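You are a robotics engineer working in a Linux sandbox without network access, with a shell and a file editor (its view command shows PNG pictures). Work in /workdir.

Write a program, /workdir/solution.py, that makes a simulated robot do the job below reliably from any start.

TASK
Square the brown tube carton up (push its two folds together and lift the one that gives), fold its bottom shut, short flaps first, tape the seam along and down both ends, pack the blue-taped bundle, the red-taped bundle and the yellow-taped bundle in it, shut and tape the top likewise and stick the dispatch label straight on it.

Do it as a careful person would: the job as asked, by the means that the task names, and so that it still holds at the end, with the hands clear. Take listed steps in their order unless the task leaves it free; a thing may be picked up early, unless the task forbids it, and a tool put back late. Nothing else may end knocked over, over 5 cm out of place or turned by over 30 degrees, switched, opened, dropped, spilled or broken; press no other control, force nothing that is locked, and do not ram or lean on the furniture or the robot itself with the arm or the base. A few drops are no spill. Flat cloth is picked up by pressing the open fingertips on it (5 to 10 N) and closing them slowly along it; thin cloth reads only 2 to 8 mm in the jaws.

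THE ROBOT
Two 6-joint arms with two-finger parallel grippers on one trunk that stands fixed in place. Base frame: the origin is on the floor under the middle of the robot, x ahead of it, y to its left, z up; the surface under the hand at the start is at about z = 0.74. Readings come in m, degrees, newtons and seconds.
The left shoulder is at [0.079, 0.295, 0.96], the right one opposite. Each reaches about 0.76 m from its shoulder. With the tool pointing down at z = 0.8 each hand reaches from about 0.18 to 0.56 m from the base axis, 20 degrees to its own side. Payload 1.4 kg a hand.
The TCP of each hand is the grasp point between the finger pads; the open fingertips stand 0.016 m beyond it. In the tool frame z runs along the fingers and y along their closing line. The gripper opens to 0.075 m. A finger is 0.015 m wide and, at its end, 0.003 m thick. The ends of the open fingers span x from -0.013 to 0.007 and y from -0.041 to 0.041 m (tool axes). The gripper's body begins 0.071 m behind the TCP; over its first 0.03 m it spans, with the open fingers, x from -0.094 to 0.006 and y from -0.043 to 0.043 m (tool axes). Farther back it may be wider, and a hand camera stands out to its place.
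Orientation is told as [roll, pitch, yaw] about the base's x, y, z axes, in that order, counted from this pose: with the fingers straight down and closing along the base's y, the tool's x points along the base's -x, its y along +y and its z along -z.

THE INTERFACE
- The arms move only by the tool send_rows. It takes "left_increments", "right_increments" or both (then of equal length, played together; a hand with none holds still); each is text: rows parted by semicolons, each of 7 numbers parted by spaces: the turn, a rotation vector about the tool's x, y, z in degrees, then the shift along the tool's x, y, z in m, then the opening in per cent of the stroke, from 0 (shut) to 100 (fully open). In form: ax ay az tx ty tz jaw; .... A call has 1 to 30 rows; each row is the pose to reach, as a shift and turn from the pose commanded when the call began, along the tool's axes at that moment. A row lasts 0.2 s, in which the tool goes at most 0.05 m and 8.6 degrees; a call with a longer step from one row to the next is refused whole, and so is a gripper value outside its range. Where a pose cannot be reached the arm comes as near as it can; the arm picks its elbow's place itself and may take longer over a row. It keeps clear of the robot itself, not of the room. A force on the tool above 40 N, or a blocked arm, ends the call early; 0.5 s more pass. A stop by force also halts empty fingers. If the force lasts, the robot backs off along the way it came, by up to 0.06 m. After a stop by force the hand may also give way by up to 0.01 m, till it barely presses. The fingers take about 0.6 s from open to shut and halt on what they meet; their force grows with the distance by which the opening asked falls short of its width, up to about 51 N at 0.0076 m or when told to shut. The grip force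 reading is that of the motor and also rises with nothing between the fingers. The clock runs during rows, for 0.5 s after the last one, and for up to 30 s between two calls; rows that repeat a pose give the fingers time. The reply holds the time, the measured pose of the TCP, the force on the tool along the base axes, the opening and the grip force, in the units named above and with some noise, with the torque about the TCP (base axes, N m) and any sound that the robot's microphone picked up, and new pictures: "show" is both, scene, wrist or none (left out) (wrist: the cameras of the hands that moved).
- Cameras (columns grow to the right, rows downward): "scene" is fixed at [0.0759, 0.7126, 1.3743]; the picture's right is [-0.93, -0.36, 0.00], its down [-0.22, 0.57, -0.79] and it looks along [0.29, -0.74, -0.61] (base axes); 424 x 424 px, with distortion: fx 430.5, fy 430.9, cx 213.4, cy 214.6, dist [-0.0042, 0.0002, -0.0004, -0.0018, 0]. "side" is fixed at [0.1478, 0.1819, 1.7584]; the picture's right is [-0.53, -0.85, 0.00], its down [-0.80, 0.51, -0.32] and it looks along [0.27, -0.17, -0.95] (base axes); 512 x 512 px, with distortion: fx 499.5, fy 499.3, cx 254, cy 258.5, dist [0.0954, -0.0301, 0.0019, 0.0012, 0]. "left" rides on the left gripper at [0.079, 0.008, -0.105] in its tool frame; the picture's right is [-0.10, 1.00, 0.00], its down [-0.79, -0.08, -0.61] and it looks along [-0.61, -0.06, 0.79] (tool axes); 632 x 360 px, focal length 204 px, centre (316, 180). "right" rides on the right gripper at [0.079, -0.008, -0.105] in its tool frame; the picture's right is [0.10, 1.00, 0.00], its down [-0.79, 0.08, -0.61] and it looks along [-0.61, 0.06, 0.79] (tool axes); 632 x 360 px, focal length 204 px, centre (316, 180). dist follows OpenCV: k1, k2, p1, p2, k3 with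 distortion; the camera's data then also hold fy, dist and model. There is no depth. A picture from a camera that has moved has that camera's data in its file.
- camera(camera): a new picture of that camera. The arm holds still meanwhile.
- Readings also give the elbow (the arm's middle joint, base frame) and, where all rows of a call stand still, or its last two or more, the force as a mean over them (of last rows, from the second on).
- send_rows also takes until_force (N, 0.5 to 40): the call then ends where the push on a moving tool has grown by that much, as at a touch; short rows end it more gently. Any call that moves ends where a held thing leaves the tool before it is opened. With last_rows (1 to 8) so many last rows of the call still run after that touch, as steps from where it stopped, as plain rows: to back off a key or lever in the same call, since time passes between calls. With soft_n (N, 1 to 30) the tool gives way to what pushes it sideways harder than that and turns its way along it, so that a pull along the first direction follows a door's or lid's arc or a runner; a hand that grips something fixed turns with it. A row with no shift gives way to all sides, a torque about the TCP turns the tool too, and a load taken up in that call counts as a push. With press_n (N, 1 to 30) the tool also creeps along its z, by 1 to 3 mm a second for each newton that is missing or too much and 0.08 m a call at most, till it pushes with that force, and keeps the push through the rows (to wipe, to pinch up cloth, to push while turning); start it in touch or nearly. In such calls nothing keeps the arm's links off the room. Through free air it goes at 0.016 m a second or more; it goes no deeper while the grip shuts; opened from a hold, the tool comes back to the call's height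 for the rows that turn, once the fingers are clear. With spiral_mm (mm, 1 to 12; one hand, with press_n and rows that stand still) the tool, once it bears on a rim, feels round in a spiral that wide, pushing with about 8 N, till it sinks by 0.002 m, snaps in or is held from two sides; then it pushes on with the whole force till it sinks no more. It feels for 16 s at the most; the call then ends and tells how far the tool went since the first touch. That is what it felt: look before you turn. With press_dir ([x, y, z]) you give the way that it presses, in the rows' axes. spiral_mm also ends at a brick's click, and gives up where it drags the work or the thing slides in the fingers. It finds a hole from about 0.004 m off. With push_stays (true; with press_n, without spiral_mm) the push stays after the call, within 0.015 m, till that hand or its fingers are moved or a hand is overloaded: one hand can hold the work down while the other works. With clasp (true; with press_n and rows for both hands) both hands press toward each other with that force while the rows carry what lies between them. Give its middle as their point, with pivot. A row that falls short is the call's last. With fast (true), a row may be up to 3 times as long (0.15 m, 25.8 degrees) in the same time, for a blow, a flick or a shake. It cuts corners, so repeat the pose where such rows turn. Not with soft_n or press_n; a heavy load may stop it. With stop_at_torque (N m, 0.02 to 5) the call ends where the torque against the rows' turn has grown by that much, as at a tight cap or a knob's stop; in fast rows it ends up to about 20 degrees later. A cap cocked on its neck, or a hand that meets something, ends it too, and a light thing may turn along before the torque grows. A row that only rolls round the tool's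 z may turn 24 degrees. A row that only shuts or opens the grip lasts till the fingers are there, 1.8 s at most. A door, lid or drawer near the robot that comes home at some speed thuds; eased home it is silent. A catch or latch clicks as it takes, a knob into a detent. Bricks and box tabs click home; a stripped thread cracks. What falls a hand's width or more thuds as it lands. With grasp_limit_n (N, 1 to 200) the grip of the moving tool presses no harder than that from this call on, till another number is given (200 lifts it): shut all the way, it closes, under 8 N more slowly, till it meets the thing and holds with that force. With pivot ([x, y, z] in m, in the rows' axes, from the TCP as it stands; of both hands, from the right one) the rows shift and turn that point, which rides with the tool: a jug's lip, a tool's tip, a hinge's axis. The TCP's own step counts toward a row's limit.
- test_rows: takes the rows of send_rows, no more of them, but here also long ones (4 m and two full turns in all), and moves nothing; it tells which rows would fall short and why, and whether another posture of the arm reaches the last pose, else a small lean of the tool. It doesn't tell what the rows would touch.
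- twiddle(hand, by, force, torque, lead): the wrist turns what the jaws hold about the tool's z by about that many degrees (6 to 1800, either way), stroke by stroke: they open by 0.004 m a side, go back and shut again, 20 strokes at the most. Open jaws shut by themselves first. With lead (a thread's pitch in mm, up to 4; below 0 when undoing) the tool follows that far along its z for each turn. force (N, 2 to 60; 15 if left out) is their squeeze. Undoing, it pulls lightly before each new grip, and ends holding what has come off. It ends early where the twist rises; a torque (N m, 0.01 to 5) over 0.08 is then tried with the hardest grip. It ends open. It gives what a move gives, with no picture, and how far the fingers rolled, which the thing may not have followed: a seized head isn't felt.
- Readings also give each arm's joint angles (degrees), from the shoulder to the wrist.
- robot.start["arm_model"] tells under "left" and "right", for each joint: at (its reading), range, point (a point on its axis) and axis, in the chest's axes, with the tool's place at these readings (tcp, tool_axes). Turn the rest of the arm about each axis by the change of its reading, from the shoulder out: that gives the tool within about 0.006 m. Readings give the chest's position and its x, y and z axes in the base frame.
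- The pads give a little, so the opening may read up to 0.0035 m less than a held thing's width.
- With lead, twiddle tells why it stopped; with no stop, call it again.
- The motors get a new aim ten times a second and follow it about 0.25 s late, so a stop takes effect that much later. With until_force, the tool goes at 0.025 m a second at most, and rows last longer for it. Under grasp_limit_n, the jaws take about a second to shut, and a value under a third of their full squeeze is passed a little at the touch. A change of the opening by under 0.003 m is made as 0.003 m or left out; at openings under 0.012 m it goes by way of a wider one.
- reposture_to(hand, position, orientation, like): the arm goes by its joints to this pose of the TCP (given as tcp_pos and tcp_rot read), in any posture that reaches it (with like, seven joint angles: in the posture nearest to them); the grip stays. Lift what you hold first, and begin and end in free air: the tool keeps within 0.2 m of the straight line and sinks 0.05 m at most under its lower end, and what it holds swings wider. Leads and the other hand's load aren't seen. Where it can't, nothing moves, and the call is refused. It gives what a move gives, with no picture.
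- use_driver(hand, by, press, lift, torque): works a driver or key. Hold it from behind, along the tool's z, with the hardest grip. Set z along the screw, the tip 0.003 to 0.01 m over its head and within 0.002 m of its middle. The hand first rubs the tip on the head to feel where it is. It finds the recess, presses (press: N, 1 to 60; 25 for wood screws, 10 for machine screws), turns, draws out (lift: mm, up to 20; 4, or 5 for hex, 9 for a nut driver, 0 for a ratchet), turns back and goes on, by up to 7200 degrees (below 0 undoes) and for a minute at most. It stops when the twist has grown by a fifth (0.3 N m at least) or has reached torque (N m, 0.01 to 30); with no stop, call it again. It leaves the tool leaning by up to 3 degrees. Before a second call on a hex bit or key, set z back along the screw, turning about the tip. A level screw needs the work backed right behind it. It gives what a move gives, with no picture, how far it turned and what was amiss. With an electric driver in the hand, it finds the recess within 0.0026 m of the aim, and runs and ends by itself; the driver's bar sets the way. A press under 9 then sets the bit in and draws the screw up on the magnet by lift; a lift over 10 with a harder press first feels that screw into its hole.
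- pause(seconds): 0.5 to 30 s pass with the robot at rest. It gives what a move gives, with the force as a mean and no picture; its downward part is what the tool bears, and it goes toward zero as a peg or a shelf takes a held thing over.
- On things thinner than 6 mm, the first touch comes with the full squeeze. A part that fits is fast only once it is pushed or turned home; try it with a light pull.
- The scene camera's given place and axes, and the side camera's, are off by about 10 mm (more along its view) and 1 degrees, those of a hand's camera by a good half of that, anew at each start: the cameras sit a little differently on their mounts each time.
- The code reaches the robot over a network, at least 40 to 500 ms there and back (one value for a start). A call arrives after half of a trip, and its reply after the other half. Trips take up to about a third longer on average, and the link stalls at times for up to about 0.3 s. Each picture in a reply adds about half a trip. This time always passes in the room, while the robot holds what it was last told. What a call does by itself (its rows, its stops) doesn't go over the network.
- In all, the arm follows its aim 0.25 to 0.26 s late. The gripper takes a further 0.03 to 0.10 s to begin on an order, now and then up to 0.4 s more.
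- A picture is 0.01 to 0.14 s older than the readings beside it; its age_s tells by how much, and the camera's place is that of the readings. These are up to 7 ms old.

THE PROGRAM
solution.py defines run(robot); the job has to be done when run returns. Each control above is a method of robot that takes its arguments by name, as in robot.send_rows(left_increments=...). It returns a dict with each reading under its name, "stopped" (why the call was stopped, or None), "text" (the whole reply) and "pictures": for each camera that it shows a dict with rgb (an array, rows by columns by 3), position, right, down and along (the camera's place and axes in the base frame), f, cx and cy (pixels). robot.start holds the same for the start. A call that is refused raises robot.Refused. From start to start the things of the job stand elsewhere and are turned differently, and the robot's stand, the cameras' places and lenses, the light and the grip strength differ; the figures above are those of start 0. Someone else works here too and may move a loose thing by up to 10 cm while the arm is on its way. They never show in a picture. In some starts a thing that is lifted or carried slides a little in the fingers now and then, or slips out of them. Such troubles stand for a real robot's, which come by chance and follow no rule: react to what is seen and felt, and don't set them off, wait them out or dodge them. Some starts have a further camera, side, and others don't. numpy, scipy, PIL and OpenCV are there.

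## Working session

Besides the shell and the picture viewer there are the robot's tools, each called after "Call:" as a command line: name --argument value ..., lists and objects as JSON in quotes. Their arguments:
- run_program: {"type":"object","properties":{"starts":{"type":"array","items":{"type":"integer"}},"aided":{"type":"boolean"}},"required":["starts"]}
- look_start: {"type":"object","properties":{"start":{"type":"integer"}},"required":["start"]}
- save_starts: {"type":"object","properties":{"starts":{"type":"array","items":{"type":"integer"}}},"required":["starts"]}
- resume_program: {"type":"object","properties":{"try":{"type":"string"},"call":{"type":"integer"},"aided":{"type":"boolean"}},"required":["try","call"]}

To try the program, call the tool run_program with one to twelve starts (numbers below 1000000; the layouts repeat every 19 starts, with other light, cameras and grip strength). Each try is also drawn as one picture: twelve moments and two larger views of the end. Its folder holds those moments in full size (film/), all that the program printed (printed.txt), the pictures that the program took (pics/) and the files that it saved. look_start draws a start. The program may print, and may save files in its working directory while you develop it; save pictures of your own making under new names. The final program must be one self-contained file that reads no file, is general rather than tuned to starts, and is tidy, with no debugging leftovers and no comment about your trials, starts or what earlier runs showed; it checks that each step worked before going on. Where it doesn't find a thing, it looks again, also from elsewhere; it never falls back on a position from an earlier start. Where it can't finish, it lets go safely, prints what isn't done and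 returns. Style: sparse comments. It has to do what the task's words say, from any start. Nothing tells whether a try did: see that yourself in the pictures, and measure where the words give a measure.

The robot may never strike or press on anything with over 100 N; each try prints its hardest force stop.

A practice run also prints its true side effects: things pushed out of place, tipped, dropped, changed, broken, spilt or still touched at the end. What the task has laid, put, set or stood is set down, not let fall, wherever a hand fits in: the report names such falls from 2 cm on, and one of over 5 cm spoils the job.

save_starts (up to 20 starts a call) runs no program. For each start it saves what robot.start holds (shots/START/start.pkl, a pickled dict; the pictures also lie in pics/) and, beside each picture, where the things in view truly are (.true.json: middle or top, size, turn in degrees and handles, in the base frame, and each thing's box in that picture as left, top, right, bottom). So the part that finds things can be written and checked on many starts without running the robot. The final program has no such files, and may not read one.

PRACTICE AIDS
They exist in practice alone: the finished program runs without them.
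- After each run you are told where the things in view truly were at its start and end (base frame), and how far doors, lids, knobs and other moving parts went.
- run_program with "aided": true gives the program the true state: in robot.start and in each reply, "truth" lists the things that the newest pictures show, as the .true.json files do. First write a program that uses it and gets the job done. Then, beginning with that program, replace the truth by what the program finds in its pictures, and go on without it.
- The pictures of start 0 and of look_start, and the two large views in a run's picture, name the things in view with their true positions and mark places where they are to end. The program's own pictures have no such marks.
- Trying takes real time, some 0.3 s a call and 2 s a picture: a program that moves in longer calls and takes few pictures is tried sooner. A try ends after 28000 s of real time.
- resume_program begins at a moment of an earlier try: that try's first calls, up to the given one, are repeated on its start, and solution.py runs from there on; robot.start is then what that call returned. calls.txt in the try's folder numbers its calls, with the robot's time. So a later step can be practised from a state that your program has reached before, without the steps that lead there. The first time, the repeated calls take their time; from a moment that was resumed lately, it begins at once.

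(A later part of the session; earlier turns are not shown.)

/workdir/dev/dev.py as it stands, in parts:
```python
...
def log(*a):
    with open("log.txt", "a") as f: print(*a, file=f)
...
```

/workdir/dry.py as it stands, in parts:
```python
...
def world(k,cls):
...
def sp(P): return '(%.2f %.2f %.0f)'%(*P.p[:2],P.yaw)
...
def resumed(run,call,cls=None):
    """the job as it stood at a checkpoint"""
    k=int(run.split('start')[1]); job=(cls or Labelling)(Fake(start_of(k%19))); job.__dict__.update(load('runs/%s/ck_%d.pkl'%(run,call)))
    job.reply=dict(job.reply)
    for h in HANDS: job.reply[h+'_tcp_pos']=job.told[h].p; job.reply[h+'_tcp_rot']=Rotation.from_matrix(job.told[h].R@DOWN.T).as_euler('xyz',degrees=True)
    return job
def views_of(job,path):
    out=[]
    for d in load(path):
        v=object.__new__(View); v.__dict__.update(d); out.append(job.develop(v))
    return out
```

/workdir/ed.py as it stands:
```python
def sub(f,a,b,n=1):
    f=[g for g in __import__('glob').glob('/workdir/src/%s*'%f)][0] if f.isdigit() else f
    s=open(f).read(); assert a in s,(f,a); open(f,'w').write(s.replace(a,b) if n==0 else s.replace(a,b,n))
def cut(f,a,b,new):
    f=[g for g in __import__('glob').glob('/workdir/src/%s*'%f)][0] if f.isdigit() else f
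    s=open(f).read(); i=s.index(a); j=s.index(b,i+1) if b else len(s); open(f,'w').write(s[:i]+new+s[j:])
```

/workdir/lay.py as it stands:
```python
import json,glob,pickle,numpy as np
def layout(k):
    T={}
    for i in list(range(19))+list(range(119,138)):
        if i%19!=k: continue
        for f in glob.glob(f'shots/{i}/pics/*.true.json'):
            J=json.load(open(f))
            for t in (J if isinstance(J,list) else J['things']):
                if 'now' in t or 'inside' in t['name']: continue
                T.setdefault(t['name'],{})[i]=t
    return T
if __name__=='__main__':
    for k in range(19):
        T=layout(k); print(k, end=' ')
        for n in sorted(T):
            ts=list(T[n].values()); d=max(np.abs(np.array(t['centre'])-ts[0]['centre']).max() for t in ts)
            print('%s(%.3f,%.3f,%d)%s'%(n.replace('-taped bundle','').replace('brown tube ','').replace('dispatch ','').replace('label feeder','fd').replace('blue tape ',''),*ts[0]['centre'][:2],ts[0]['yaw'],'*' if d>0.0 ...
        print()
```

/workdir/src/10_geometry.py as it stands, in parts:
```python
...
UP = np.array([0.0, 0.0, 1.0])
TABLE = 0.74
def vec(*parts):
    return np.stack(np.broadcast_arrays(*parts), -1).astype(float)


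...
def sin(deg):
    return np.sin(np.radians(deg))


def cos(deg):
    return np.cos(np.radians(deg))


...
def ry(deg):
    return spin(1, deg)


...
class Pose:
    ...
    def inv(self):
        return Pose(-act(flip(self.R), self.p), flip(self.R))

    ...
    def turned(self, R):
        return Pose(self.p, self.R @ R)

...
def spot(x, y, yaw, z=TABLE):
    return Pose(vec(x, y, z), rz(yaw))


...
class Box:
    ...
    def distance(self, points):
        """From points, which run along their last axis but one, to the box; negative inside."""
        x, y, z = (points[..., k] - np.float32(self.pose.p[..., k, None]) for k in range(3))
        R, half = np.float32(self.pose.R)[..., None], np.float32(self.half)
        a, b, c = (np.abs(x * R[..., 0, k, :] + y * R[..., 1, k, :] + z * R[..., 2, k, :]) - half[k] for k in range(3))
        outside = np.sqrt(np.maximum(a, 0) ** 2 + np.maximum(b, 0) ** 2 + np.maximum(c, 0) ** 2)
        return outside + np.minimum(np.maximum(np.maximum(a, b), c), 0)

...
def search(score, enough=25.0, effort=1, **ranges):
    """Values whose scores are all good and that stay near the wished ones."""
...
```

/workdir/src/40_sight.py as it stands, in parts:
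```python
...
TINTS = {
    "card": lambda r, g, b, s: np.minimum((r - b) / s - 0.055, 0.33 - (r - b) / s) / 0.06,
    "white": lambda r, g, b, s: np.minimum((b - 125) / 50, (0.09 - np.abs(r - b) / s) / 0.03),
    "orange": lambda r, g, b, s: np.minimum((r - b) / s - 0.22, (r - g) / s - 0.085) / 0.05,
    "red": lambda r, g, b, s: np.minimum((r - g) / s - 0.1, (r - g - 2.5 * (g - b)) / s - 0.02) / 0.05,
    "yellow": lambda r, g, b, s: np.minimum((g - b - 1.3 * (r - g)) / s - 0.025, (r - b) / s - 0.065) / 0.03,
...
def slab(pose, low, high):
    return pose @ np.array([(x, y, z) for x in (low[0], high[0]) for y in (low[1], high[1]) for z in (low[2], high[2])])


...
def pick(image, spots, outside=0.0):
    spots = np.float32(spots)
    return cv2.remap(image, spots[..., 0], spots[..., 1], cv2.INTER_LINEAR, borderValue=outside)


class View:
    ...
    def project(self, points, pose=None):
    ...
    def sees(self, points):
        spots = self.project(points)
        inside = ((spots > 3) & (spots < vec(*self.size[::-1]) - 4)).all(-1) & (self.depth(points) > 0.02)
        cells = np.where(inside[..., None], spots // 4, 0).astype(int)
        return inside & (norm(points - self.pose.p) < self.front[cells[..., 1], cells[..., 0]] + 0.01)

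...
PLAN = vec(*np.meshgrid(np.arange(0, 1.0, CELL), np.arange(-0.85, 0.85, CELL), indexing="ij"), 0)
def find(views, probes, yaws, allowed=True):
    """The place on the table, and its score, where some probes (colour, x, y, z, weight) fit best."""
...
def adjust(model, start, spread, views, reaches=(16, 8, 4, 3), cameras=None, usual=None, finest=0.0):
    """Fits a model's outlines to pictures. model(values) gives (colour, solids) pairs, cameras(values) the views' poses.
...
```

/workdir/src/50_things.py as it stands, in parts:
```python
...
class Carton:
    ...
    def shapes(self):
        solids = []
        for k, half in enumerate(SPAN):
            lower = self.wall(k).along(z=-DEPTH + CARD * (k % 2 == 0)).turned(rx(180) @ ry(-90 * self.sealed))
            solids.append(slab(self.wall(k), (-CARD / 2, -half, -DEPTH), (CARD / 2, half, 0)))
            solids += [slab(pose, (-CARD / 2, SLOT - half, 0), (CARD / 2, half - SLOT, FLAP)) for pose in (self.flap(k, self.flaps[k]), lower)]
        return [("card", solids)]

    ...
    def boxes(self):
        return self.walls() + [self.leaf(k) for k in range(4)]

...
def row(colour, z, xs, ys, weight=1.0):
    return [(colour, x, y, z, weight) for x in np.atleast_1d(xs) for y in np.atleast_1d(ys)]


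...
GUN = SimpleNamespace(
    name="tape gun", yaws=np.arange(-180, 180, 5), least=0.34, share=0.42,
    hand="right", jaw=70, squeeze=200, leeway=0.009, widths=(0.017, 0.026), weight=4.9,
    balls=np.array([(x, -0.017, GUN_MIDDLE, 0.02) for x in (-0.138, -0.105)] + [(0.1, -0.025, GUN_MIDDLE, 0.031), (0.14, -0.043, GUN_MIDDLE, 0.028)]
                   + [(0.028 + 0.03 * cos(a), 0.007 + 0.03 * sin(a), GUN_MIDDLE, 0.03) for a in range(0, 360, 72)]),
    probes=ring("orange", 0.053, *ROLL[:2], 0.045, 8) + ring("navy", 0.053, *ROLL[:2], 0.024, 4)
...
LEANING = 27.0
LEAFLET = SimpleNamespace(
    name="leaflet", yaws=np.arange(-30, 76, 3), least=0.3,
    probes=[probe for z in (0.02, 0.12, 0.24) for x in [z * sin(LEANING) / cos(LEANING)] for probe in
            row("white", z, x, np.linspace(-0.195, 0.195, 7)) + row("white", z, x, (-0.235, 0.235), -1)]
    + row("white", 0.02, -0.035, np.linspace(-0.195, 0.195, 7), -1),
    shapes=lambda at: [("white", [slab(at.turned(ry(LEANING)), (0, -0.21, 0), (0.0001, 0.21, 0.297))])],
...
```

```bash
cd /workdir && cat src/60_looking.py; cat th.py; cat dry.py | head -80
```

```text
# ---------------------------------------------------------------- looking

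REST = {"left": Pose((0.27, 0.4, 1.0), aim(15, 10)), "right": Pose((0.27, -0.4, 1.0), aim(-15, 10))}
LOW_DOWN = Box(Pose(), (-1, -1, 0), (2, 1, 0.86))
NEAR_ZONE = [LOW_DOWN, Box(Pose(), (0.49, -1, 0), (2, 1, 2)), Box(Pose(), (-1, 0.5, 0), (2, 1, 2)), Box(Pose(), (-1, -1, 0), (2, -0.56, 2))]
OFFSET_SPREAD = vec(1, 1, 1, 3, 3, 3)
MOUNT_SPREAD, STAND_SPREAD = vec(0.004, 0.004, 0.004, 0.6, 0.6, 0.6), vec(0.008, 0.008, 0.015, 1, 1, 1)


class Eyes(Arms):
    def __init__(self, robot):
        super().__init__(robot)
        self.cameras = list(robot.start["pictures"])
        self.fixed = [camera for camera in self.cameras if camera not in HANDS]
        self.fix = {camera: np.zeros(6) for camera in self.cameras}
        self.gain = {camera: np.ones(3) for camera in self.cameras}
        self.first_views = [self.view(camera, picture) for camera, picture in robot.start["pictures"].items()]
        self.mount = {view.camera: view.mount for view in self.first_views}
        self.at = {}

    def view(self, camera, picture, screens=()):
        view = View(camera, picture, {hand: self.reading(hand) for hand in HANDS}, {hand: self.width(hand) for hand in HANDS})
        return self.develop(view, screens)

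    def develop(self, view, screens=()):
        balls, solids = [], []
        view.pose = view.given @ nudge(self.fix[view.camera])
        for hand in HANDS:
            q = self.true_joints(hand, view.readings[hand])
            arm = Stance(hand, q, 100 * view.widths[hand] / STROKE, self.held[hand])
            balls.append(np.column_stack([arm.centres, arm.radii])[GRIPPER if hand == view.camera else 0:])
            if hand == view.camera:
                view.pose = tool_at(hand, q) @ view.mount @ nudge(self.fix[hand])
                solids = [view.pose @ (view.mount.inv() @ solid) for solid in gripper_solids(view.widths[hand])]
        view.develop(self.gain[view.camera], np.vstack(balls), [*TRUNK, *screens], solids)
        return view

    def shoot(self, *cameras, screens=()):
        views = []
        for camera in cameras:
            reply = self.robot.camera(camera=camera)
            self.reply = {**self.reply, **reply}
            views.append(self.view(camera, reply["pictures"][camera], screens))
        return views

    def eye_pose(self, hand, target, bearing, slope, distance, roll, above=17.0):
        """The tool's pose from which its camera sees the target clear of the fingers."""
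        R = aim(bearing, 90 - slope, roll + 90) @ rx(-above)
        return Pose(target, R).along(0, distance * sin(above), -distance * cos(above)) @ self.mount[hand].inv()

    def reach(self, hand, pose):
        try:
            self.go(hand, pose)
        except Trouble:
            return False
        return True

    def peer(self, hand, target, bearing=None, slope=(35, 60, 89), distance=(0.2, 0.27, 0.5), avoid=()):
        """Takes the hand where its camera sees the target well."""
        here, other = self.aimed_joints(hand), self.stance(OTHER[hand])
        ahead = heading(target - ROOT[hand])

        def score(c):
            arm = self.stance(hand, self.eye_pose(hand, target, c.bearing, c.slope, c.distance, c.roll), self.jaw[hand], self.held[hand])
            room = np.minimum(self.ease(arm, beside=other, avoid=[TABLE_TOP, *self.boxes.get("carton", ()), *avoid]), 45)
            return [room - 0.004 * norm((arm.q - here) * SWEEP)]

        c = search(score, 35, bearing=bearing or (ahead - 120, ahead, ahead + 120, 1), slope=slope, distance=distance, roll=(-180, 0, 180, 0))
        return c.ease > 6 and self.reach(hand, self.eye_pose(hand, target, c.bearing, c.slope, c.distance, c.roll))

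    def note(self, thing, values):
        self.at[thing.name] = spot(*values[:3])
        self.boxes[thing.name] = thing.boxes(self.at[thing.name])

    def spy(self, thing, views, near=None):
        """The thing's place on the table as these views show it, or None."""
        allowed = self.footing > -0.03 if near is None else norm((PLAN - near)[..., :2]) < 0.16
        for box in self.boxes.get(GUN.name, ()) if thing is not GUN else ():
            allowed = allowed & (box.distance(PLAN + UP * (TABLE + 0.02)) > 0.09)
        values, score = find(views, thing.probes, thing.yaws, allowed)
        fit = adjust(lambda v: thing.shapes(spot(*v)), values, (0.02, 0.02, 6), views, (8, 4, 3))
        if score > thing.least * (0.6 if fit.share > 0.65 and fit.matched > 60 else 1):
            return fit.values if fit.matched > 12 else values
        return None

    def sweep(self, screens=()):
        """Views of the table all round, from close to the robot."""
        for bearing in (0, 40, -40):
            for hand in HANDS:
                target = ROOT[hand] * vec(1, 0.7, 0) + vec(0.45 * cos(bearing), 0.45 * sin(bearing), TABLE)
                if self.peer(hand, target, slope=(35, 50, 80), distance=(0.3, 0.45, 0.6), avoid=NEAR_ZONE):
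                    yield self.shoot(hand, *self.fixed, screens=screens)

    # ------------------------------------------------------------ calibration

    def telling_poses(self, hand, target, count):
        """Postures that look at the target and differ enough to tell each joint's offset from the camera's own."""
        rng = np.random.default_rng(2)
        draws = rng.uniform((-180, 40, 0.22, -180), (180, 88, 0.5, 180), (12000, 4))
        arm = self.stance(hand, self.eye_pose(hand, target, *draws.T), self.jaw[hand])
        q = arm.q[self.ease(arm, beside=self.stance(OTHER[hand]), avoid=NEAR_ZONE) > 15]
        tool, points, axes = forward(hand, q)
        eye = tool @ self.mount[hand]
        shifts = np.radians(np.cross(axes, eye.p[:, None] - points)) @ eye.R / 0.002
        effects = np.concatenate([shifts, axes @ eye.R / 0.4], -1) * OFFSET_SPREAD[:, None]
        effects = np.concatenate([effects, np.tile(np.diag(MOUNT_SPREAD / vec(*[0.002] * 3, *[0.4] * 3)), (len(q), 1, 1))], 1)
        known, chosen = np.eye(12), []
        for _ in range(min(count, len(q))):
            best = np.linalg.slogdet(known + effects @ flip(effects))[1].argmax()
            known = known + effects[best] @ effects[best].T
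            chosen.append(q[best])
        here = self.aimed_joints(hand)
        while chosen:
            here = chosen.pop(np.argmin([norm((q - here) * SWEEP) for q in chosen]))
            yield tool_at(hand, here)

    def tune(self, views, things, reaches):
        """Fits the joints' offsets, the cameras' places and the things' places to the views, all at once."""
        places = np.ravel([(*self.at[thing.name].p[:2], self.at[thing.name].yaw) for thing in things])
        begun = np.concatenate([*self.offset.values(), *self.fix.values(), places])
        spread = np.concatenate([OFFSET_SPREAD] * 2 + [MOUNT_SPREAD if camera in HANDS else STAND_SPREAD for camera in self.cameras]
                                + [(0.03, 0.03, 6)] * len(things))
        count = 12 + 6 * len(self.cameras)
        joints = [self.true_joints(v.camera, v.readings[v.camera]) - self.offset[v.camera] if v.mount else None for v in views]

        def cameras(values):
            parts = values[:count].reshape(-1, 6)
            offset, fix = dict(zip(HANDS, parts)), {camera: nudge(part) for camera, part in zip(self.cameras, parts[2:])}
            return [(tool_at(v.camera, q + offset[v.camera]) @ v.mount if v.mount else v.given) @ fix[v.camera] for v, q in zip(views, joints)]

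        def model(values):
            return [shape for thing, place in zip(things, values[count:].reshape(-1, 3)) for shape in thing.shapes(spot(*place))]

        fit = adjust(model, begun, spread, views, reaches, cameras, usual=np.append(np.zeros(count), places))
        parts = fit.values[:count].reshape(-1, 6)
        self.offset, self.fix = dict(zip(HANDS, parts)), dict(zip(self.cameras, parts[2:]))
        for thing, place in zip(things, fit.values[count:].reshape(-1, 3)):
            self.note(thing, place)
        for view in views:
            self.develop(view)
        return fit

    def balance(self, views):
        """Scales each camera's colours so that the carton has its usual colour."""
        points = self.at["carton"] @ vec(*np.meshgrid(np.linspace(-0.08, 0.24, 9), np.linspace(-0.09, 0.09, 6)), 0.009)
        for camera in self.cameras:
            colours = np.vstack([np.zeros((0, 3))] + [pick(v.raw, v.project(points))[v.sees(points)] for v in views if v.camera == camera])
            if len(colours) > 15:
                self.gain[camera] = CARD_COLOUR / np.median(colours, 0)
        for view in views:
            self.develop(view)

    def calibrate(self):
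        """The flat carton serves as the target: its outline from many postures tells where the hands truly are."""
        views, sweep = self.first_views, self.sweep()
        for _ in range(4):
            place, score = find(views, FLAT.probes, FLAT.yaws)
            while score < 0.3:
                views = next(sweep, None)
                if views is None:
                    raise Trouble("the carton is nowhere to be seen")
                place, score = find(views, FLAT.probes, FLAT.yaws)
            self.note(FLAT, place)
            views = []
            for hand in HANDS:
                self.go(OTHER[hand], REST[OTHER[hand]])
                views += self.shoot(*self.fixed)
                for pose in self.telling_poses(hand, self.at["carton"] @ vec(0.08, 0, 0), 9):
                    if self.reach(hand, pose):
                        views += self.shoot(hand)
            views += self.shoot(*self.fixed)
            self.note(FLAT, find(views, FLAT.probes, FLAT.yaws)[0])
            self.tune(views, [FLAT], (32, 20, 10))
            self.balance(views)
            fit = self.tune(views, [FLAT], (10, 5, 3))
            if (fit.shares > 0.5).mean() > 0.85:
                return views
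            views = views[-6:]
        raise Trouble("the cameras' pictures of the carton do not agree")

    def map_table(self, views):
        """The table reaches as far as the colour round the carton does, and a green bench may go on from it."""
        hue = lambda r, g, b, s: vec(r - b, 2 * g - r - b) / s[..., None]
        cells = PLAN + UP * TABLE
        away = self.boxes["carton"][0].distance(cells.reshape(-1, 3)).reshape(PLAN.shape[:2])
        near = cells[(away > 0.015) & (away < 0.05)][None]
        colours = np.vstack([pick(v.raw, v.project(near))[v.sees(near)] * v.gain for v in views])
        usual = np.median(hue(*colours.T, colours.sum(1) + 30), 0)
        alike = evidence(views, lambda *rgbs: (0.045 - norm(hue(*rgbs) - usual)) / 0.015, cells) > 0.3
        parts = cv2.connectedComponents(cv2.morphologyEx(np.uint8(alike | (away < 0.02)), cv2.MORPH_OPEN, np.ones((4, 4))))[1]
        top = cells[parts == parts.flat[away.argmin()]]
        yaws = np.arange(-45, 45, 0.5) + wrap(self.at["carton"].yaw + 90)
        bounds = np.array([np.percentile(top @ rz(yaw), (0.1, 99.9), axis=0) for yaw in yaws])
        best = np.prod(np.diff(bounds, axis=1)[:, 0, :2], 1).argmin()
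        self.table = Box(Pose(R=rz(yaws[best])), bounds[best, 0] - UP, bounds[best, 1] + UP)
        surface = (self.table.distance(cells) < 0.01) | (evidence(views, "green", cells) > 0.3)
        surface = cv2.morphologyEx(np.uint8(surface), cv2.MORPH_CLOSE, np.ones((4, 4)))
        self.footing = CELL * (cv2.distanceTransform(surface, cv2.DIST_L2, 3) - cv2.distanceTransform(1 - surface, cv2.DIST_L2, 3))

    def map_walls(self):
        """Walls may stand along the table's remote sides, and may look much like it: no more room is counted on than the things need."""
        self.boxes["walls"] = []
        for k in range(4):
            side = self.table.pose.turned(rz(90 * k)).along(self.table.half[k % 2])
            if max((side.inv() @ root)[0] for root in ROOT.values()) < -0.25:
                outermost = max((side.inv() @ at.p)[0] for at in self.at.values())
                self.boxes["walls"].append(Box(side, (min(-0.02, outermost + 0.21), -2, -1), (1, 2, 1)))

    def survey(self):
        self.boxes["near zone"] = NEAR_ZONE
        views, sweep = self.calibrate(), self.sweep()
        things = [GUN, *BUNDLES, LABEL, LEAFLET]
        while True:
            self.map_table(views)
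            for thing in things:
                place = None if thing.name in self.at else self.spy(thing, views)
                if place is not None:
                    self.note(thing, place)
            missing = [thing.name for thing in things if thing.name not in self.at]
            more = next(sweep, None) if missing else None
            if more is None:
                break
            views += more
        if set(missing) - {"leaflet"}:
            raise Trouble("not found: " + ", ".join(missing))
        self.tune(views, [FLAT, GUN, LABEL], (5, 3))
        self.go("left", REST["left"])
        self.map_table(views + self.shoot("left"))
        self.map_walls()
        del self.boxes["near zone"]
"""th.py BATCH: hold forces, slides and sideways errors of each taping"""
import sys,re,glob
for d in sorted(glob.glob('runs/%s*_start*'%sys.argv[1])):
    out=None; hold=None; k=0
    for l in open(d+'/log.txt'):
        if 'LAY_TAPE' in l or ' END ' in l:
            if out and len(out)>2: print(' '.join(out))
            out=[d.split('start')[1]+'@'+l.split()[0]]; k=0; ys=[]; car=None
        if not out: continue
        m=re.search(r'L\[(.*?)\] f\[(.*?)\] r(\d+) w(\S+)',l)
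        if m: hold=(m[2].split(),m[3],m[4])
        m=re.search(r'sight_gun (\S+)',l)
        if m: out.append('sg%+.0f'%(1000*float(m[1])))
        m=re.search(r'inspect (\w+) C\((.*?)\).*true\((.*?)\)',l)
        if m and len(out)==1: out.append('%s(%s)'%('up' if '0.792' in m[3] else 'BU',m[2])); car=[1000*float(x) for x in m[3].split()[:2]]
        m=re.search(r'true \[(.*?)\] h(\S+) .*est \[(.*?)\] h(\S+) \| f\[(.*?)\]',l)
        if m:
            t=list(map(int,m[1].split()))
            if hold: out.append('H%.0f/%s'%(-float(hold[0][2]),hold[1])); hold=None
            if k in(2,4,10,12,15,17,23,25): out.append('y%d'%t[1])
            k+=1
        h=re.search(r'heard:(.*)',l)
        if h: out.append(''.join(w[0] for w in re.findall(r'\w+',h[1]) if w in('rip','snap')))
        m=re.search(r'car\((\S+) (\S+)',l)
        if m and car and k: 
            p=[float(m[1]),float(m[2])]; dd=((p[0]-car[0])**2+(p[1]-car[1])**2)**.5; car=p
            if dd>3: out.append('>%.0f'%dd)
        if 'TROUBLE' in l and k: out.append('T')
        if 'taped' in l and k: out.append(l.split()[-1]); k=0; print(' '.join(out)); out=None
"""offline: plans only, truth layouts"""
from lib import *
from lay import layout
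GUNS={0:(0.343,-0.448,5),3:(0.772,-0.074,50),10:(0.343,-0.498,5),11:(0.736,-0.109,50),12:(0.343,-0.598,5),14:(0.343,-0.478,5),15:(0.493,-0.498,5),16:(0.493,-0.498,5),17:(0.393,-0.498,5)}
def world(k,cls):
    job=cls(Fake(start_of(k))); T={n:list(v.values())[0] for n,v in layout(k).items()}
    g=T.get('blue tape gun'); g=(*g['centre'][:2],g['yaw']) if g else GUNS[k]; job.note(GUN,g); F=spot(g[0],g[1],g[2]-5)
    for b in BUNDLES: t=T[b.name.replace(' ','-taped ')]; job.note(b,(*t['centre'][:2],t['yaw']+90))
    t=T['dispatch label']; job.note(LABEL,(*t['centre'][:2],t['yaw']+90))
    t=T.get('leaflet'); L=spot(*t['centre'][:2],t['yaw']+90) if t and t['centre'][0]>0.3 else F.along(0.32,0.5); L=L.along(-0.096); job.note(LEAFLET,(*L.p[:2],L.yaw))
    job.table=Box(F,(-0.21,-0.23,-1),(0.42,0.82,1)); job.boxes['walls']=[Box(F,(0.4,-2,-1),(1,2,1)),Box(F,(-2,-2,-1),(2,-0.21,1))]
    cells=PLAN+UP*TABLE; m=np.uint8((job.table.distance(cells)<0.005)|(Box(F,(-0.6,0.82,-1),(0.42,1.4,1)).distance(cells)<0.005)&(PLAN[...,0]>0.19))
    job.footing=CELL*(cv2.distanceTransform(m,cv2.DIST_L2,3)-cv2.distanceTransform(1-m,cv2.DIST_L2,3))
    t=T['brown tube carton']; job.place(Lying(spot(*t['centre'][:2],t['yaw']),2)); return job
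def cs(c): return ' '.join('%s=%.3g'%(k,v) for k,v in vars(c).items() if k!='ease')
def sp(P): return '(%.2f %.2f %.0f)'%(*P.p[:2],P.yaw)
def parked(job,out):
    for b in sorted(BUNDLES,key=lambda b:-norm(job.at[b.name].p-job.carton.at.p)):
        m=job.best(job.taking,job.at[b.name],b,job.carton); goal=job.parking_place(b,m.grip)
        if goal: job.note(b,(*goal.p[:2],goal.yaw)); out.append('%s %.0f l%.0f>%s'%(b.name[0],m.ease,m.c.lean,sp(goal)))
        else: out.append('%s stays %s'%(b.name[0],[int(np.min(x)) for x in job.parking(job.at[b.name],b,m.grip)]))
PARAMS=0
def why(job,method,*given,c=None,below=15):
    """names the low scores of a plan"""
    c=c or job.best(method,*given).c; found=[]; n=[0]; cls=type(job)
    def add(name,s):
        s=np.ravel(s)
        if s.min()<below: found.append('%d:%s@%d=%.0f'%(n[0],name,s.argmin(),s.min()))
    def ball(s,b,first=0):
        d=b.distance(s.centres[...,first:-3,:])-s.radii[first:-3]; return first+d.reshape(-1,d.shape[-1]).min(0).argmin()
    def ease(*st,beside=None,touch=(),avoid=(),without=()):
        n[0]+=1
        for o in (*st[1:],beside):
            if o: add('apart',st[0].apart(o))
        for s in st:
            h=s.hand[0].upper(); q=s.q-job.offset[s.hand]; lim=np.minimum(q-LOW,HIGH-q)
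            add(h+'q%d'%(1+lim.reshape(-1,6).min(0).argmin()),5+3*lim.min(-1)); add(h+'reach',4+1500*s.reach)
            for name,g in job.boxes.items():
                if name not in ('carton',*without):
                    for i,b in enumerate(g): add('%s.%d-%s%d'%(h,ball(s,b),name.split()[0],i),s.gap(b))
            for i,b in enumerate(avoid): add('%s.%d-avoid%d'%(h,ball(s,b),i),s.gap(b))
            for i,b in enumerate((TABLE_TOP,*touch)): add('%s.%d-%s'%(h,ball(s,b,FINGERS),'touch%d'%(i-1) if i else 'table'),s.gap(b,FINGERS))
        return cls.ease(job,*st,beside=beside,touch=touch,avoid=avoid,without=without)
    def room(box,without=()):
        n[0]+=1; keep=job.boxes
        for name,g in keep.items():
            if name not in ('carton',*without): job.boxes={name:g}; add('room-'+name.split()[0],cls.room(job,box))
        job.boxes=keep; return cls.room(job,box,without)
    def support(box): add('support',15+cls.support(job,box)); return cls.support(job,box)
    job.ease,job.room,job.support=ease,room,support
    try: m=method(*given,c)
    finally: del job.ease,job.room,job.support
    return '%s %.0f %s%s'%(method.__name__,np.min(m.ease),'[%s] '%cs(c) if PARAMS else '',' '.join(sorted(found,key=lambda f:float(f.split('=')[1]))[:4]))
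def resumed(run,call,cls=None):
    """the job as it stood at a checkpoint"""
    k=int(run.split('start')[1]); job=(cls or Labelling)(Fake(start_of(k%19))); job.__dict__.update(load('runs/%s/ck_%d.pkl'%(run,call)))
    job.reply=dict(job.reply)
    for h in HANDS: job.reply[h+'_tcp_pos']=job.told[h].p; job.reply[h+'_tcp_rot']=Rotation.from_matrix(job.told[h].R@DOWN.T).as_euler('xyz',degrees=True)
    return job
def views_of(job,path):
    out=[]
    for d in load(path):
        v=object.__new__(View); v.__dict__.update(d); out.append(job.develop(v))
    return out
```

```bash
cd /workdir && ls runs/145_start86 | head -30; cat > lf.py <<'EOF'
from dry import *
import glob,re,sys
def call_of(run):
    cks=sorted(int(re.search(r'ck_(\d+)',p)[1]) for p in glob.glob('runs/%s/ck_*.pkl'%run))
    return cks
for run in ['145_start86','142_start66','145_start85']:
    print(run,call_of(run)[:5]); print([l[:100] for l in open('runs/%s/log.txt'%run) if '== clear' in l])
EOF
./py lf.py | head -c 1500; cat py
```

```text
calls.txt
ck_0.pkl
ck_102.pkl
ck_118.pkl
ck_142.pkl
ck_161.pkl
ck_174.pkl
ck_185.pkl
ck_197.pkl
ck_217.pkl
ck_234.pkl
ck_263.pkl
ck_276.pkl
ck_287.pkl
ck_357.pkl
ck_379.pkl
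ck_395.pkl
ck_418.pkl
ck_440.pkl
ck_462.pkl
ck_473.pkl
ck_485.pkl
ck_49.pkl
ck_505.pkl
ck_522.pkl
ck_552.pkl
ck_566.pkl
ck_577.pkl
ck_646.pkl
ck_654.pkl
145_start86 [0, 49, 68, 85, 102]
['  49 == clear_table\n']
142_start66 [0, 48, 67, 84, 101]
['  48 == clear_table\n']
145_start85 [0, 49, 68, 85, 101]
['  49 == clear_table\n']
#!/bin/bash
cd /workdir; OMP_NUM_THREADS=1 PYTHONPATH=/workdir:$PYTHONPATH exec python3 "$@"
```

```bash
cd /workdir && cat > lf.py <<'EOF'
from dry import *
import glob,re,sys,copy
def call_of(run):
    return int([l for l in open('runs/%s/log.txt'%run) if '== clear_table' in l][0].split()[0])
TINTS['paper']=lambda r,g,b,s: np.minimum((b-70)/30,(0.085-np.abs(r-b)/s)/0.03)
TINTS['paper2']=lambda r,g,b,s: np.minimum((b-95)/40,(0.09-np.abs(r-b)/s)/0.03)
runs=sorted(p[5:-13] for p in glob.glob('runs/14[125]_start*/v_survey.pkl'))
for run in runs[int(sys.argv[1])::2]:
    k=int(run.split('start')[1]); job=resumed(run,call_of(run)); views=views_of(job,'runs/%s/v_survey.pkl'%run)
    T=world(k%19,Labelling).at['leaflet']
    out=['%s L%d true %s'%(run,k%19,sp(T))]
    # colour on the true leaflet
    pts=T.turned(ry(LEANING))@vec(0,*np.meshgrid(np.linspace(-0.19,0.19,9),np.linspace(0.02,0.27,7)))
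    col=np.vstack([pick(v.raw,v.project(pts))[v.sees(pts)]*v.gain for v in views])
    out.append('n%d col %s'%(len(col),np.round(np.percentile(col,75,axis=0)).astype(int) if len(col) else ''))
    for t in ('white','paper','paper2'):
        th=copy.copy(LEAFLET); th.probes=[(t,*p[1:]) for p in LEAFLET.probes]; th.shapes=lambda at,t=t:[(t,LEAFLET.shapes(at)[0][1])]
        allowed=job.footing>-0.03
        for box in job.boxes[GUN.name]: allowed=allowed&(box.distance(PLAN+UP*(TABLE+0.02))>0.09)
        values,score=find(views,th.probes,th.yaws,allowed)
        fit=adjust(lambda v: th.shapes(spot(*v)),values,(0.02,0.02,6),views,(8,4,3))
        e=(T.inv()@spot(*fit.values)); out.append('| %s %.2f sh%.2f e(%.0f %.0f %.0f)'%(t,score,fit.share,*(1000*e.p[:2]),e.yaw))
    print(' '.join(out),flush=True)
EOF
(./py lf.py 0 > lf0.txt 2>&1 & ./py lf.py 1 > lf1.txt 2>&1; wait); cat lf0.txt lf1.txt | sort -k2,2V | cut -c1-220 | head -50
```

```text
141_start38 L0 true (0.56 0.09 -2) n677 col [204 199 193] | white 0.51 sh0.58 e(12 -13 -2) | paper 0.45 sh0.13 e(-396 331 76) | paper2 0.59 sh0.58 e(11 -13 -1)
142_start57 L0 true (0.56 0.09 -2) n663 col [186 183 178] | white 0.47 sh0.59 e(12 -16 -1) | paper 0.45 sh0.07 e(-328 351 37) | paper2 0.57 sh0.65 e(12 -16 -1)
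145_start76 L0 true (0.56 0.09 -2) n675 col [160 161 163] | white 0.33 sh0.43 e(13 -15 -1) | paper 0.55 sh0.00 e(-495 -755 -1) | paper2 0.50 sh0.70 e(12 -15 -1)
141_start39 L1 true (0.62 -0.05 0) n691 col [227 221 212] | white 0.57 sh0.71 e(-36 81 -11) | paper 0.47 sh0.04 e(-432 396 12) | paper2 0.49 sh0.62 e(-36 81 -11)
142_start58 L1 true (0.62 -0.05 0) n643 col [170 172 172] | white 0.42 sh0.54 e(-26 81 -10) | paper 0.51 sh0.04 e(-405 215 1) | paper2 0.57 sh0.70 e(-37 85 -10)
141_start40 L2 true (0.62 -0.10 0) n588 col [183 183 181] | white 0.43 sh0.63 e(13 -12 3) | paper 0.55 sh0.04 e(-402 245 1) | paper2 0.54 sh0.74 e(13 -12 3)
142_start59 L2 true (0.62 -0.10 0) n579 col [226 219 211] | white 0.54 sh0.79 e(14 -6 3) | paper 0.51 sh0.15 e(-73 -305 2) | paper2 0.47 sh0.19 e(-55 9 9)
145_start78 L2 true (0.62 -0.10 0) n562 col [165 167 169] | white 0.33 sh0.51 e(24 -10 3) | paper 0.57 sh0.09 e(189 -259 65) | paper2 0.47 sh0.62 e(11 -7 3)
141_start41 L3 true (0.53 0.47 43) n831 col [209 209 204] | white 0.62 sh0.83 e(-1 2 -0) | paper 0.54 sh0.23 e(-92 -99 8) | paper2 0.58 sh0.69 e(-1 2 -0)
142_start60 L3 true (0.53 0.47 43) n886 col [249 246 237] | white 0.66 sh0.81 e(-2 5 -0) | paper 0.54 sh0.23 e(-92 -93 7) | paper2 0.47 sh0.12 e(21 177 -38)
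145_start79 L3 true (0.53 0.47 43) n895 col [224 225 216] | white 0.61 sh0.78 e(-2 -2 -1) | paper 0.52 sh0.23 e(-95 -85 6) | paper2 0.60 sh0.65 e(-2 -2 -1)
145_start81 L5 true (0.72 0.00 0) n662 col [199 196 192] | white 0.48 sh0.61 e(14 -2 -1) | paper 0.58 sh0.14 e(-139 -59 10) | paper2 0.45 sh0.63 e(14 -2 -1)
141_start45 L7 true (0.72 0.00 0) n811 col [168 166 163] | white 0.30 sh0.48 e(-10 7 -4) | paper 0.52 sh0.32 e(-437 118 -1) | paper2 0.48 sh0.75 e(-19 8 -4)
145_start83 L7 true (0.72 0.00 0) n768 col [228 224 219] | white 0.60 sh0.77 e(-18 13 -4) | paper 0.59 sh0.29 e(-98 -285 -5) | paper2 0.45 sh0.62 e(-18 12 -4)
141_start46 L8 true (0.58 0.11 0) n648 col [209 208 204] | white 0.53 sh0.66 e(-9 4 1) | paper 0.49 sh0.21 e(-142 -79 24) | paper2 0.52 sh0.57 e(-9 4 1)
142_start65 L8 true (0.58 0.11 0) n739 col [175 173 171] | white 0.34 sh0.53 e(-8 7 1) | paper 0.54 sh0.27 e(162 535 -1) | paper2 0.44 sh0.66 e(-10 9 1)
145_start84 L8 true (0.58 0.11 0) n690 col [188 180 167] | white 0.40 sh0.50 e(-2 8 1) | paper 0.44 sh0.11 e(156 529 3) | paper2 0.52 sh0.71 e(-7 8 1)
141_start47 L9 true (0.55 -0.12 -1) n561 col [171 173 173] | white 0.36 sh0.48 e(-7 -6 -0) | paper 0.55 sh0.30 e(-170 -170 2) | paper2 0.51 sh0.64 e(-7 -6 -0)
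142_start66 L9 true (0.55 -0.12 -1) n640 col [182 177 168] | white 0.38 sh0.19 e(166 104 1) | paper 0.54 sh0.27 e(-176 -17 2) | paper2 0.52 sh0.68 e(-8 -4 -0)
145_start85 L9 true (0.55 -0.12 -1) n559 col [209 209 209] | white 0.57 sh0.69 e(-5 -5 -1) | paper 0.60 sh0.28 e(-169 -170 2) | paper2 0.56 sh0.58 e(-4 -5 -1)
142_start67 L10 true (0.51 -0.01 -2) n698 col [173 179 181] | white 0.39 sh0.45 e(-9 -1 -1) | paper 0.54 sh0.35 e(223 655 3) | paper2 0.54 sh0.62 e(-13 -3 -0)
145_start86 L10 true (0.51 -0.01 -2) n752 col [182 179 167] | white 0.35 sh0.13 e(263 256 -14) | paper 0.53 sh0.34 e(218 644 5) | paper2 0.50 sh0.68 e(-12 -4 -0)
141_start49 L11 true (0.54 0.42 45) n951 col [182 185 187] | white 0.55 sh0.66 e(1 16 2) | paper 0.45 sh0.52 e(0 17 2) | paper2 0.59 sh0.76 e(1 16 2)
142_start68 L11 true (0.54 0.42 45) n886 col [234 230 223] | white 0.60 sh0.88 e(2 13 1) | paper 0.55 sh0.32 e(-129 -156 2) | paper2 0.43 sh0.12 e(49 236 -47)
145_start87 L11 true (0.54 0.42 45) n888 col [197 200 201] | white 0.55 sh0.78 e(5 16 0) | paper 0.44 sh0.53 e(3 16 0) | paper2 0.61 sh0.65 e(3 16 1)
142_start69 L12 true (0.57 -0.10 -2) n576 col [214 218 212] | white 0.47 sh0.71 e(7 1 0) | paper 0.57 sh0.30 e(-161 -193 3) | paper2 0.49 sh0.61 e(7 1 0)
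145_start88 L12 true (0.57 -0.10 -2) n545 col [223 222 215] | white 0.50 sh0.64 e(4 1 0) | paper 0.57 sh0.22 e(-159 -272 4) | paper2 0.47 sh0.17 e(-33 33 -15)
142_start70 L13 true (0.55 -0.12 -4) n695 col [236 241 232] | white 0.57 sh0.64 e(-0 0 0) | paper 0.51 sh0.25 e(-139 -216 -2) | paper2 0.51 sh0.61 e(-2 -0 1)
145_start89 L13 true (0.55 -0.12 -4) n654 col [219 217 209] | white 0.52 sh0.66 e(1 2 0) | paper 0.51 sh0.04 e(-376 335 -1) | paper2 0.50 sh0.29 e(190 560 7)
141_start52 L14 true (0.56 0.03 0) n599 col [198 195 190] | white 0.44 sh0.56 e(4 -0 -0) | paper 0.52 sh0.29 e(-125 -170 16) | paper2 0.43 sh0.54 e(4 -2 0)
142_start71 L14 true (0.56 0.03 0) n647 col [202 198 191] | white 0.41 sh0.53 e(1 -5 1) | paper 0.48 sh0.10 e(-195 312 65) | paper2 0.43 sh0.48 e(9 -4 -0)
145_start90 L14 true (0.56 0.03 0) n643 col [242 240 233] | white 0.56 sh0.63 e(4 -5 0) | paper 0.49 sh0.27 e(-121 -184 15) | paper2 0.48 sh0.57 e(4 -5 0)
141_start35 L16 true (0.72 0.00 0) n710 col [189 189 188] | white 0.42 sh0.59 e(-14 -56 -3) | paper 0.50 sh0.10 e(-506 490 4) | paper2 0.48 sh0.60 e(-23 -55 -3)
141_start36 L17 true (0.62 0.00 0) n722 col [229 227 219] | white 0.52 sh0.74 e(17 2 -1) | paper 0.56 sh0.26 e(-115 -291 2) | paper2 0.42 sh0.07 e(14 -156 46)
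142_start55 L17 true (0.62 0.00 0) n666 col [214 207 199] | white 0.50 sh0.68 e(16 4 -0) | paper 0.55 sh0.22 e(-120 -260 0) | paper2 0.44 sh0.12 e(-51 -58 30)
141_start37 L18 true (0.57 -0.05 0) n539 col [205 200 193] | white 0.51 sh0.66 e(4 26 -2) | paper 0.49 sh0.05 e(-372 514 6) | paper2 0.47 sh0.63 e(4 26 -2)
```

```bash
cd /workdir && cat > e1.py <<'EOF'
from ed import *
sub('40','''    "orange": lambda''','''    "dull white": lambda r, g, b, s: np.minimum((b - 95) / 40, (0.09 - np.abs(r - b) / s) / 0.03),
    "orange": lambda''')
cut('50','''LEAFLET = SimpleNamespace(''',None,'''

def leaflet(colour):
    return SimpleNamespace(
        name="leaflet", yaws=np.arange(-30, 76, 3), least=0.3,
        probes=[probe for z in (0.02, 0.12, 0.24) for x in [z * sin(LEANING) / cos(LEANING)] for probe in
                row(colour, z, x, np.linspace(-0.195, 0.195, 7)) + row(colour, z, x, (-0.235, 0.235), -1)]
        + row(colour, 0.02, -0.035, np.linspace(-0.195, 0.195, 7), -1),
        shapes=lambda at: [(colour, [slab(at.turned(ry(LEANING)), (0, -0.21, 0), (0.0001, 0.21, 0.297))])],
        boxes=lambda at: [Box(at.turned(ry(LEANING)), (0, -0.21, -0.05), (0.25, 0.21, 0.297))])


LEAFLET, SHADED_LEAFLET = leaflet("white"), leaflet("dull white")
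''')
sub('60','''        if score > thing.least * (0.6''','''        if thing.name == LEAFLET.name and fit.share < 0.38:
            return None
        if score > thing.least * (0.6''')
sub('60','LABEL, LEAFLET]','LABEL, LEAFLET, SHADED_LEAFLET]')
EOF
python3 e1.py; tail -22 src/50_things.py; grep -n "LEAFLET\|leaflet" src/*.py dev/*.py | cut -c1-150; python3 th.py 145 | cut -c1-260
```

```text
LABEL = SimpleNamespace(
    name="label", yaws=np.arange(-60, 91, 5), least=0.35, share=0.55,
    probes=row("white", LABEL_HEIGHT, (-0.048, -0.015, 0.015, 0.048), (-0.03, 0.03))
    + row("white", LABEL_HEIGHT, (-0.04, 0, 0.04), (-0.05, 0.05), -1) + row("white", LABEL_HEIGHT, (-0.07, 0.07), (-0.02, 0.02), -1),
    shapes=lambda at: [("white", [slab(at, (-LABEL_HALF[0], -LABEL_HALF[1], LABEL_HEIGHT), (*LABEL_HALF, LABEL_HEIGHT + 0.0001))])],
    boxes=lambda at: [Box(at, (-0.036, -0.06, 0), (0.086, 0.06, 0.076)), Box(at, (-0.057, -0.038, 0.072), (0, 0.038, 0.078))])

# The leaflet leans back toward +x from the middle of its foot.
LEANING = 27.0


def leaflet(colour):
    return SimpleNamespace(
        name="leaflet", yaws=np.arange(-30, 76, 3), least=0.3,
        probes=[probe for z in (0.02, 0.12, 0.24) for x in [z * sin(LEANING) / cos(LEANING)] for probe in
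                row(colour, z, x, np.linspace(-0.195, 0.195, 7)) + row(colour, z, x, (-0.235, 0.235), -1)]
        + row(colour, 0.02, -0.035, np.linspace(-0.195, 0.195, 7), -1),
        shapes=lambda at: [(colour, [slab(at.turned(ry(LEANING)), (0, -0.21, 0), (0.0001, 0.21, 0.297))])],
        boxes=lambda at: [Box(at.turned(ry(LEANING)), (0, -0.21, -0.05), (0.25, 0.21, 0.297))])


LEAFLET, SHADED_LEAFLET = leaflet("white"), leaflet("dull white")
src/50_things.py:130:# The leaflet leans back toward +x from the middle of its foot.
src/50_things.py:134:def leaflet(colour):
src/50_things.py:136:        name="leaflet", yaws=np.arange(-30, 76, 3), least=0.3,
src/50_things.py:144:LEAFLET, SHADED_LEAFLET = leaflet("white"), leaflet("dull white")
src/60_looking.py:84:        if thing.name == LEAFLET.name and fit.share < 0.38:
src/60_looking.py:216:        things = [GUN, *BUNDLES, LABEL, LEAFLET, SHADED_LEAFLET]
src/60_looking.py:228:        if set(missing) - {"leaflet"}:
dev/runner.py:11:        elif "yaw" in t and "inside" not in n and "leaflet" not in n: k, v = n.split()[-1][:3] if "bundle" not in n else n[0], np.arr
dev/runner.py:108:    def spied(name, a, r, t): save("v_survey.pkl", plain(a[1])) if "footing" not in vars(job) and a[0] is LEAFLET or a[0].name not i
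76@372 BU(0.402 -0.005 154.2) sg-5 H17/17 y1 rr >9 r y1 H12/12 r y-5 r r y-1 H-1/5 rr rr y7 r r H17/18 y10 r y12 r r y9 s True
76@686 up(0.403 -0.054 138.9) sg+6 H16/17 r y-11 r r y-6 H14/14 r y-8 r r y-5 T H-1/5 rr rr y-2 rr r H13/15 y1 r y3 r r y3 sr s True
78@311 BU(0.467 -0.055 155.4) sg+5 H16/16 y-8 rr >4 r y-8 H13/12 r y-13 r r y-8 H0/9 rr rr y-11 r r H16/15 y-13 r y-12 y-16 s False
78@400 BU(0.462 -0.047 155.1) sg-0 H15/15 y-10 rr r y-6 H12/12 r y-13 r r y-8 H-1/6 rr rr y-4 r r H16/16 y-7 r y-6 r r y-10 s True
78@694 up(0.467 -0.072 147.2) sg-9 H16/16 r y6 r r y7 H14/14 rr y9 r r y6 H-0/10 rr rr y0 rr H14/14 y-1 r y3 r r y-1 s True
79@340 BU(0.448 0.098 165.1) sg+0 H17/14 y-11 >9 y-11 >6 >6 y-20 >6 y-7 r r y-3 >7 r y-10 >5 H13/13 r r y-7 r H-0/6 y-4 rr rr r r H17/17 r r r s True
79@645 up(0.455 0.080 167.6) sg-6 H17/16 r y-2 r y1 H14/14 r y1 r r y0 H-0/7 rr rr y-3 rr H15/16 y-7 r y1 r rsr y-6 s True
81@298 BU(0.454 -0.049 156.8) sg-5 H16/14 r y3 r >17 y1 r H13/12 r y-5 r r y-1 r H-3/9 rr rr y1 r r H15/16 y2 r y6 r r y3 s True
81@578 up(0.475 -0.090 148.1) sg-5 H15/16 r y4 r r y6 H14/13 r y1 rr r y4 H-2/10 rrr rr y5 r r H15/14 y1 r y7 r r y1 srsr s True
83@295 BU(0.459 -0.061 153.9) sg+2 H16/16 y-4 r >9 r y-5 H13/13 r y-13 r r y-9 H-1/7 rr rr y-5 rr r H15/16 y-8 r y-7 r y-10 s True
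83@597 up(0.474 -0.063 150.3) sg+3 H16/16 r y-5 r r y-3 H14/13 r y-6 r r y-5 r H-1/7 y-11 sr H14/13 y-12 sr y-7 r y-10 s False
83@685 up(0.473 -0.062 150.4) sg+2 H13/14 r y-3 r r y-3 H13/13 r y-8 r r y-4 r H-1/8 y-10 s H14/14 y-12 r y-6 r y-11 s False
83@770 up(0.473 -0.062 150.3) sg+3 H14/13 r y-3 r r y-2 H13/12 y-8 srr y-6 H-1/11 y-11 s H14/15 y-13 y-8 y-13 False
83@857 up(0.473 -0.062 150.3) sg+3 H13/13 r y-3 r r y-2 H12/13 r y-10 r r y-5 H-1/8 y-12 s H14/14 y-12 r y-8 y-12 s False
83@942 up(0.474 -0.061 150.4) sg+1 H14/13 r y-2 r r y-2 H14/12 r y-8 r r y-4 H-0/9 y-9 s H14/13 y-11 r y-6 r y-9 s False
83@1027 up(0.472 -0.062 150.3) sg+3 H14/13 r y-4 r r y-2 H14/13 r y-10 r r y-6 r H-1/7 y-11 s H15/14 y-13 r y-7 y-12 s False
83@1112 up(0.472 -0.062 150.3) sg+3 H15/13 r y-3 r r y-3 H13/13 r y-8 r r y-6 r H-1/9 y-12 s H14/14 y-14 r y-8 y-13 s False
83@1196 up(0.473 -0.060 150.5) sg-0 H14/12 r y-4 r r y-2 H13/13 r y-6 r r y-6 H-0/9 y-10 s H14/15 y-13 r y-5 r y-9 s False
84@337 BU(0.402 -0.021 152.4) sg-10 H17/15 r y3 r >5 r y2 H13/12 r y-4 r r y0 H-0/6 rrr rr y2 r r H16/16 y-1 r y4 r y1 s True
84@694 up(0.421 0.006 147.3) sg+0 H16/15 rr y-9 r r y-6 H14/12 r y-6 r r y-9 H-0/4 rr rr y-15 r r H5/4 y-18 y-17 y-18 s False
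84@787 up(0.421 0.007 147.9) sg-3 H15/15 rr y-8 r r y-5 H14/13 r y-4 r r y-9 r H-0/5 rr rr y-11 rr H14/15 y-10 r y-2 r r y-9 sr s True
86@287 BU(0.450 -0.076 150.9) sg+2 H15/15 y4 rr >14 y4 H13/12 r y1 r r y2 H0/8 r rr y-2 rr r H16/16 y-5 r y-4 r r y-6 s True
86@577 up(0.446 -0.085 136.0) sg+6 H16/16 r y-4 r r y-1 H14/14 r y2 r r y-3 H-0/6 r rr y-8 r H4/7 y-12 sr y-8 >6 y-10 s False
86@664 up(0.448 -0.089 136.4) sg+4 H15/15 r y-4 r r y-3 H14/12 r y1 r r y-3 H-0/9 r rr y-7 r H4/5 y-12 y-9 y-10 s False
86@763 up(0.449 -0.089 136.4) sg+6 H15/13 r y-5 r r y-2 H13/13 r y-1 r r y-4 H-0/8 rr rr y-8 rr r H14/15 y-9 r y-10 r y-10 s True
87@408 BU(0.495 -0.003 158.2) sg-7 H15/15 r y0 >6 r y1 r >5 H13/13 r y-1 r r y0 H-0/9 r rr y3 rr H15/16 y-1 r y1 rr y-4 s True
87@722 up(0.486 0.024 158.8) sg-6 H14/13 r y1 r y2 H13/12 r y4 r r y3 H-1/5 r rr y0 r r H14/16 y-3 r y1 r r y-3 s True
88@292 BU(0.397 -0.126 146.1) sg-9 H18/17 r y3 r r y5 H13/13 r y0 r r y4 r H-1/5 rr rr y7 rr H15/16 y5 r y13 r r y9 s True
88@587 up(0.409 -0.164 123.2) sg-2 H15/15 rr y-6 r r y-3 H13/14 rr y-3 r r y-3 r H-1/8 rr rr y3 r r H14/15 y2 r y9 r rsr y6 s True
89@445 BU(0.399 -0.098 136.2) sg-2 H18/18 r y3 r r y4 H14/13 r y0 r r y-2 H-0/7 r rr y-4 rr r H14/14 y-7 r y-8 r r y-6 s True
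89@784 up(0.383 -0.185 123.6) sg-1 H15/16 r y-5 r r y-3 H14/14 r y-3 y-4 H-1/10 sr r y-4 H13/14 y-11 s y-5 y-6 False
89@875 up(0.383 -0.184 124.1) sg-1 H14/15 r y-6 r r y-4 H13/13 r y-3 r r y-5 H-0/9 rr rr y-8 r r H15/14 y-9 r y-6 r rsr y-6 s True
90@284 BU(0.396 -0.188 137.0) sg-10 H17/18 y3 r r y4 H13/14 r y1 r r y4 H-2/10 r rr y12 rr H13/15 y11 r y16 r r y14 s True
90@618 up(0.387 -0.127 122.6) sg-5 H15/17 r y5 r r y8 H14/15 r y8 r r y5 H-1/5 rr rr y6 rr r H9/10 y8 r y14 r rsr y13 s True
```

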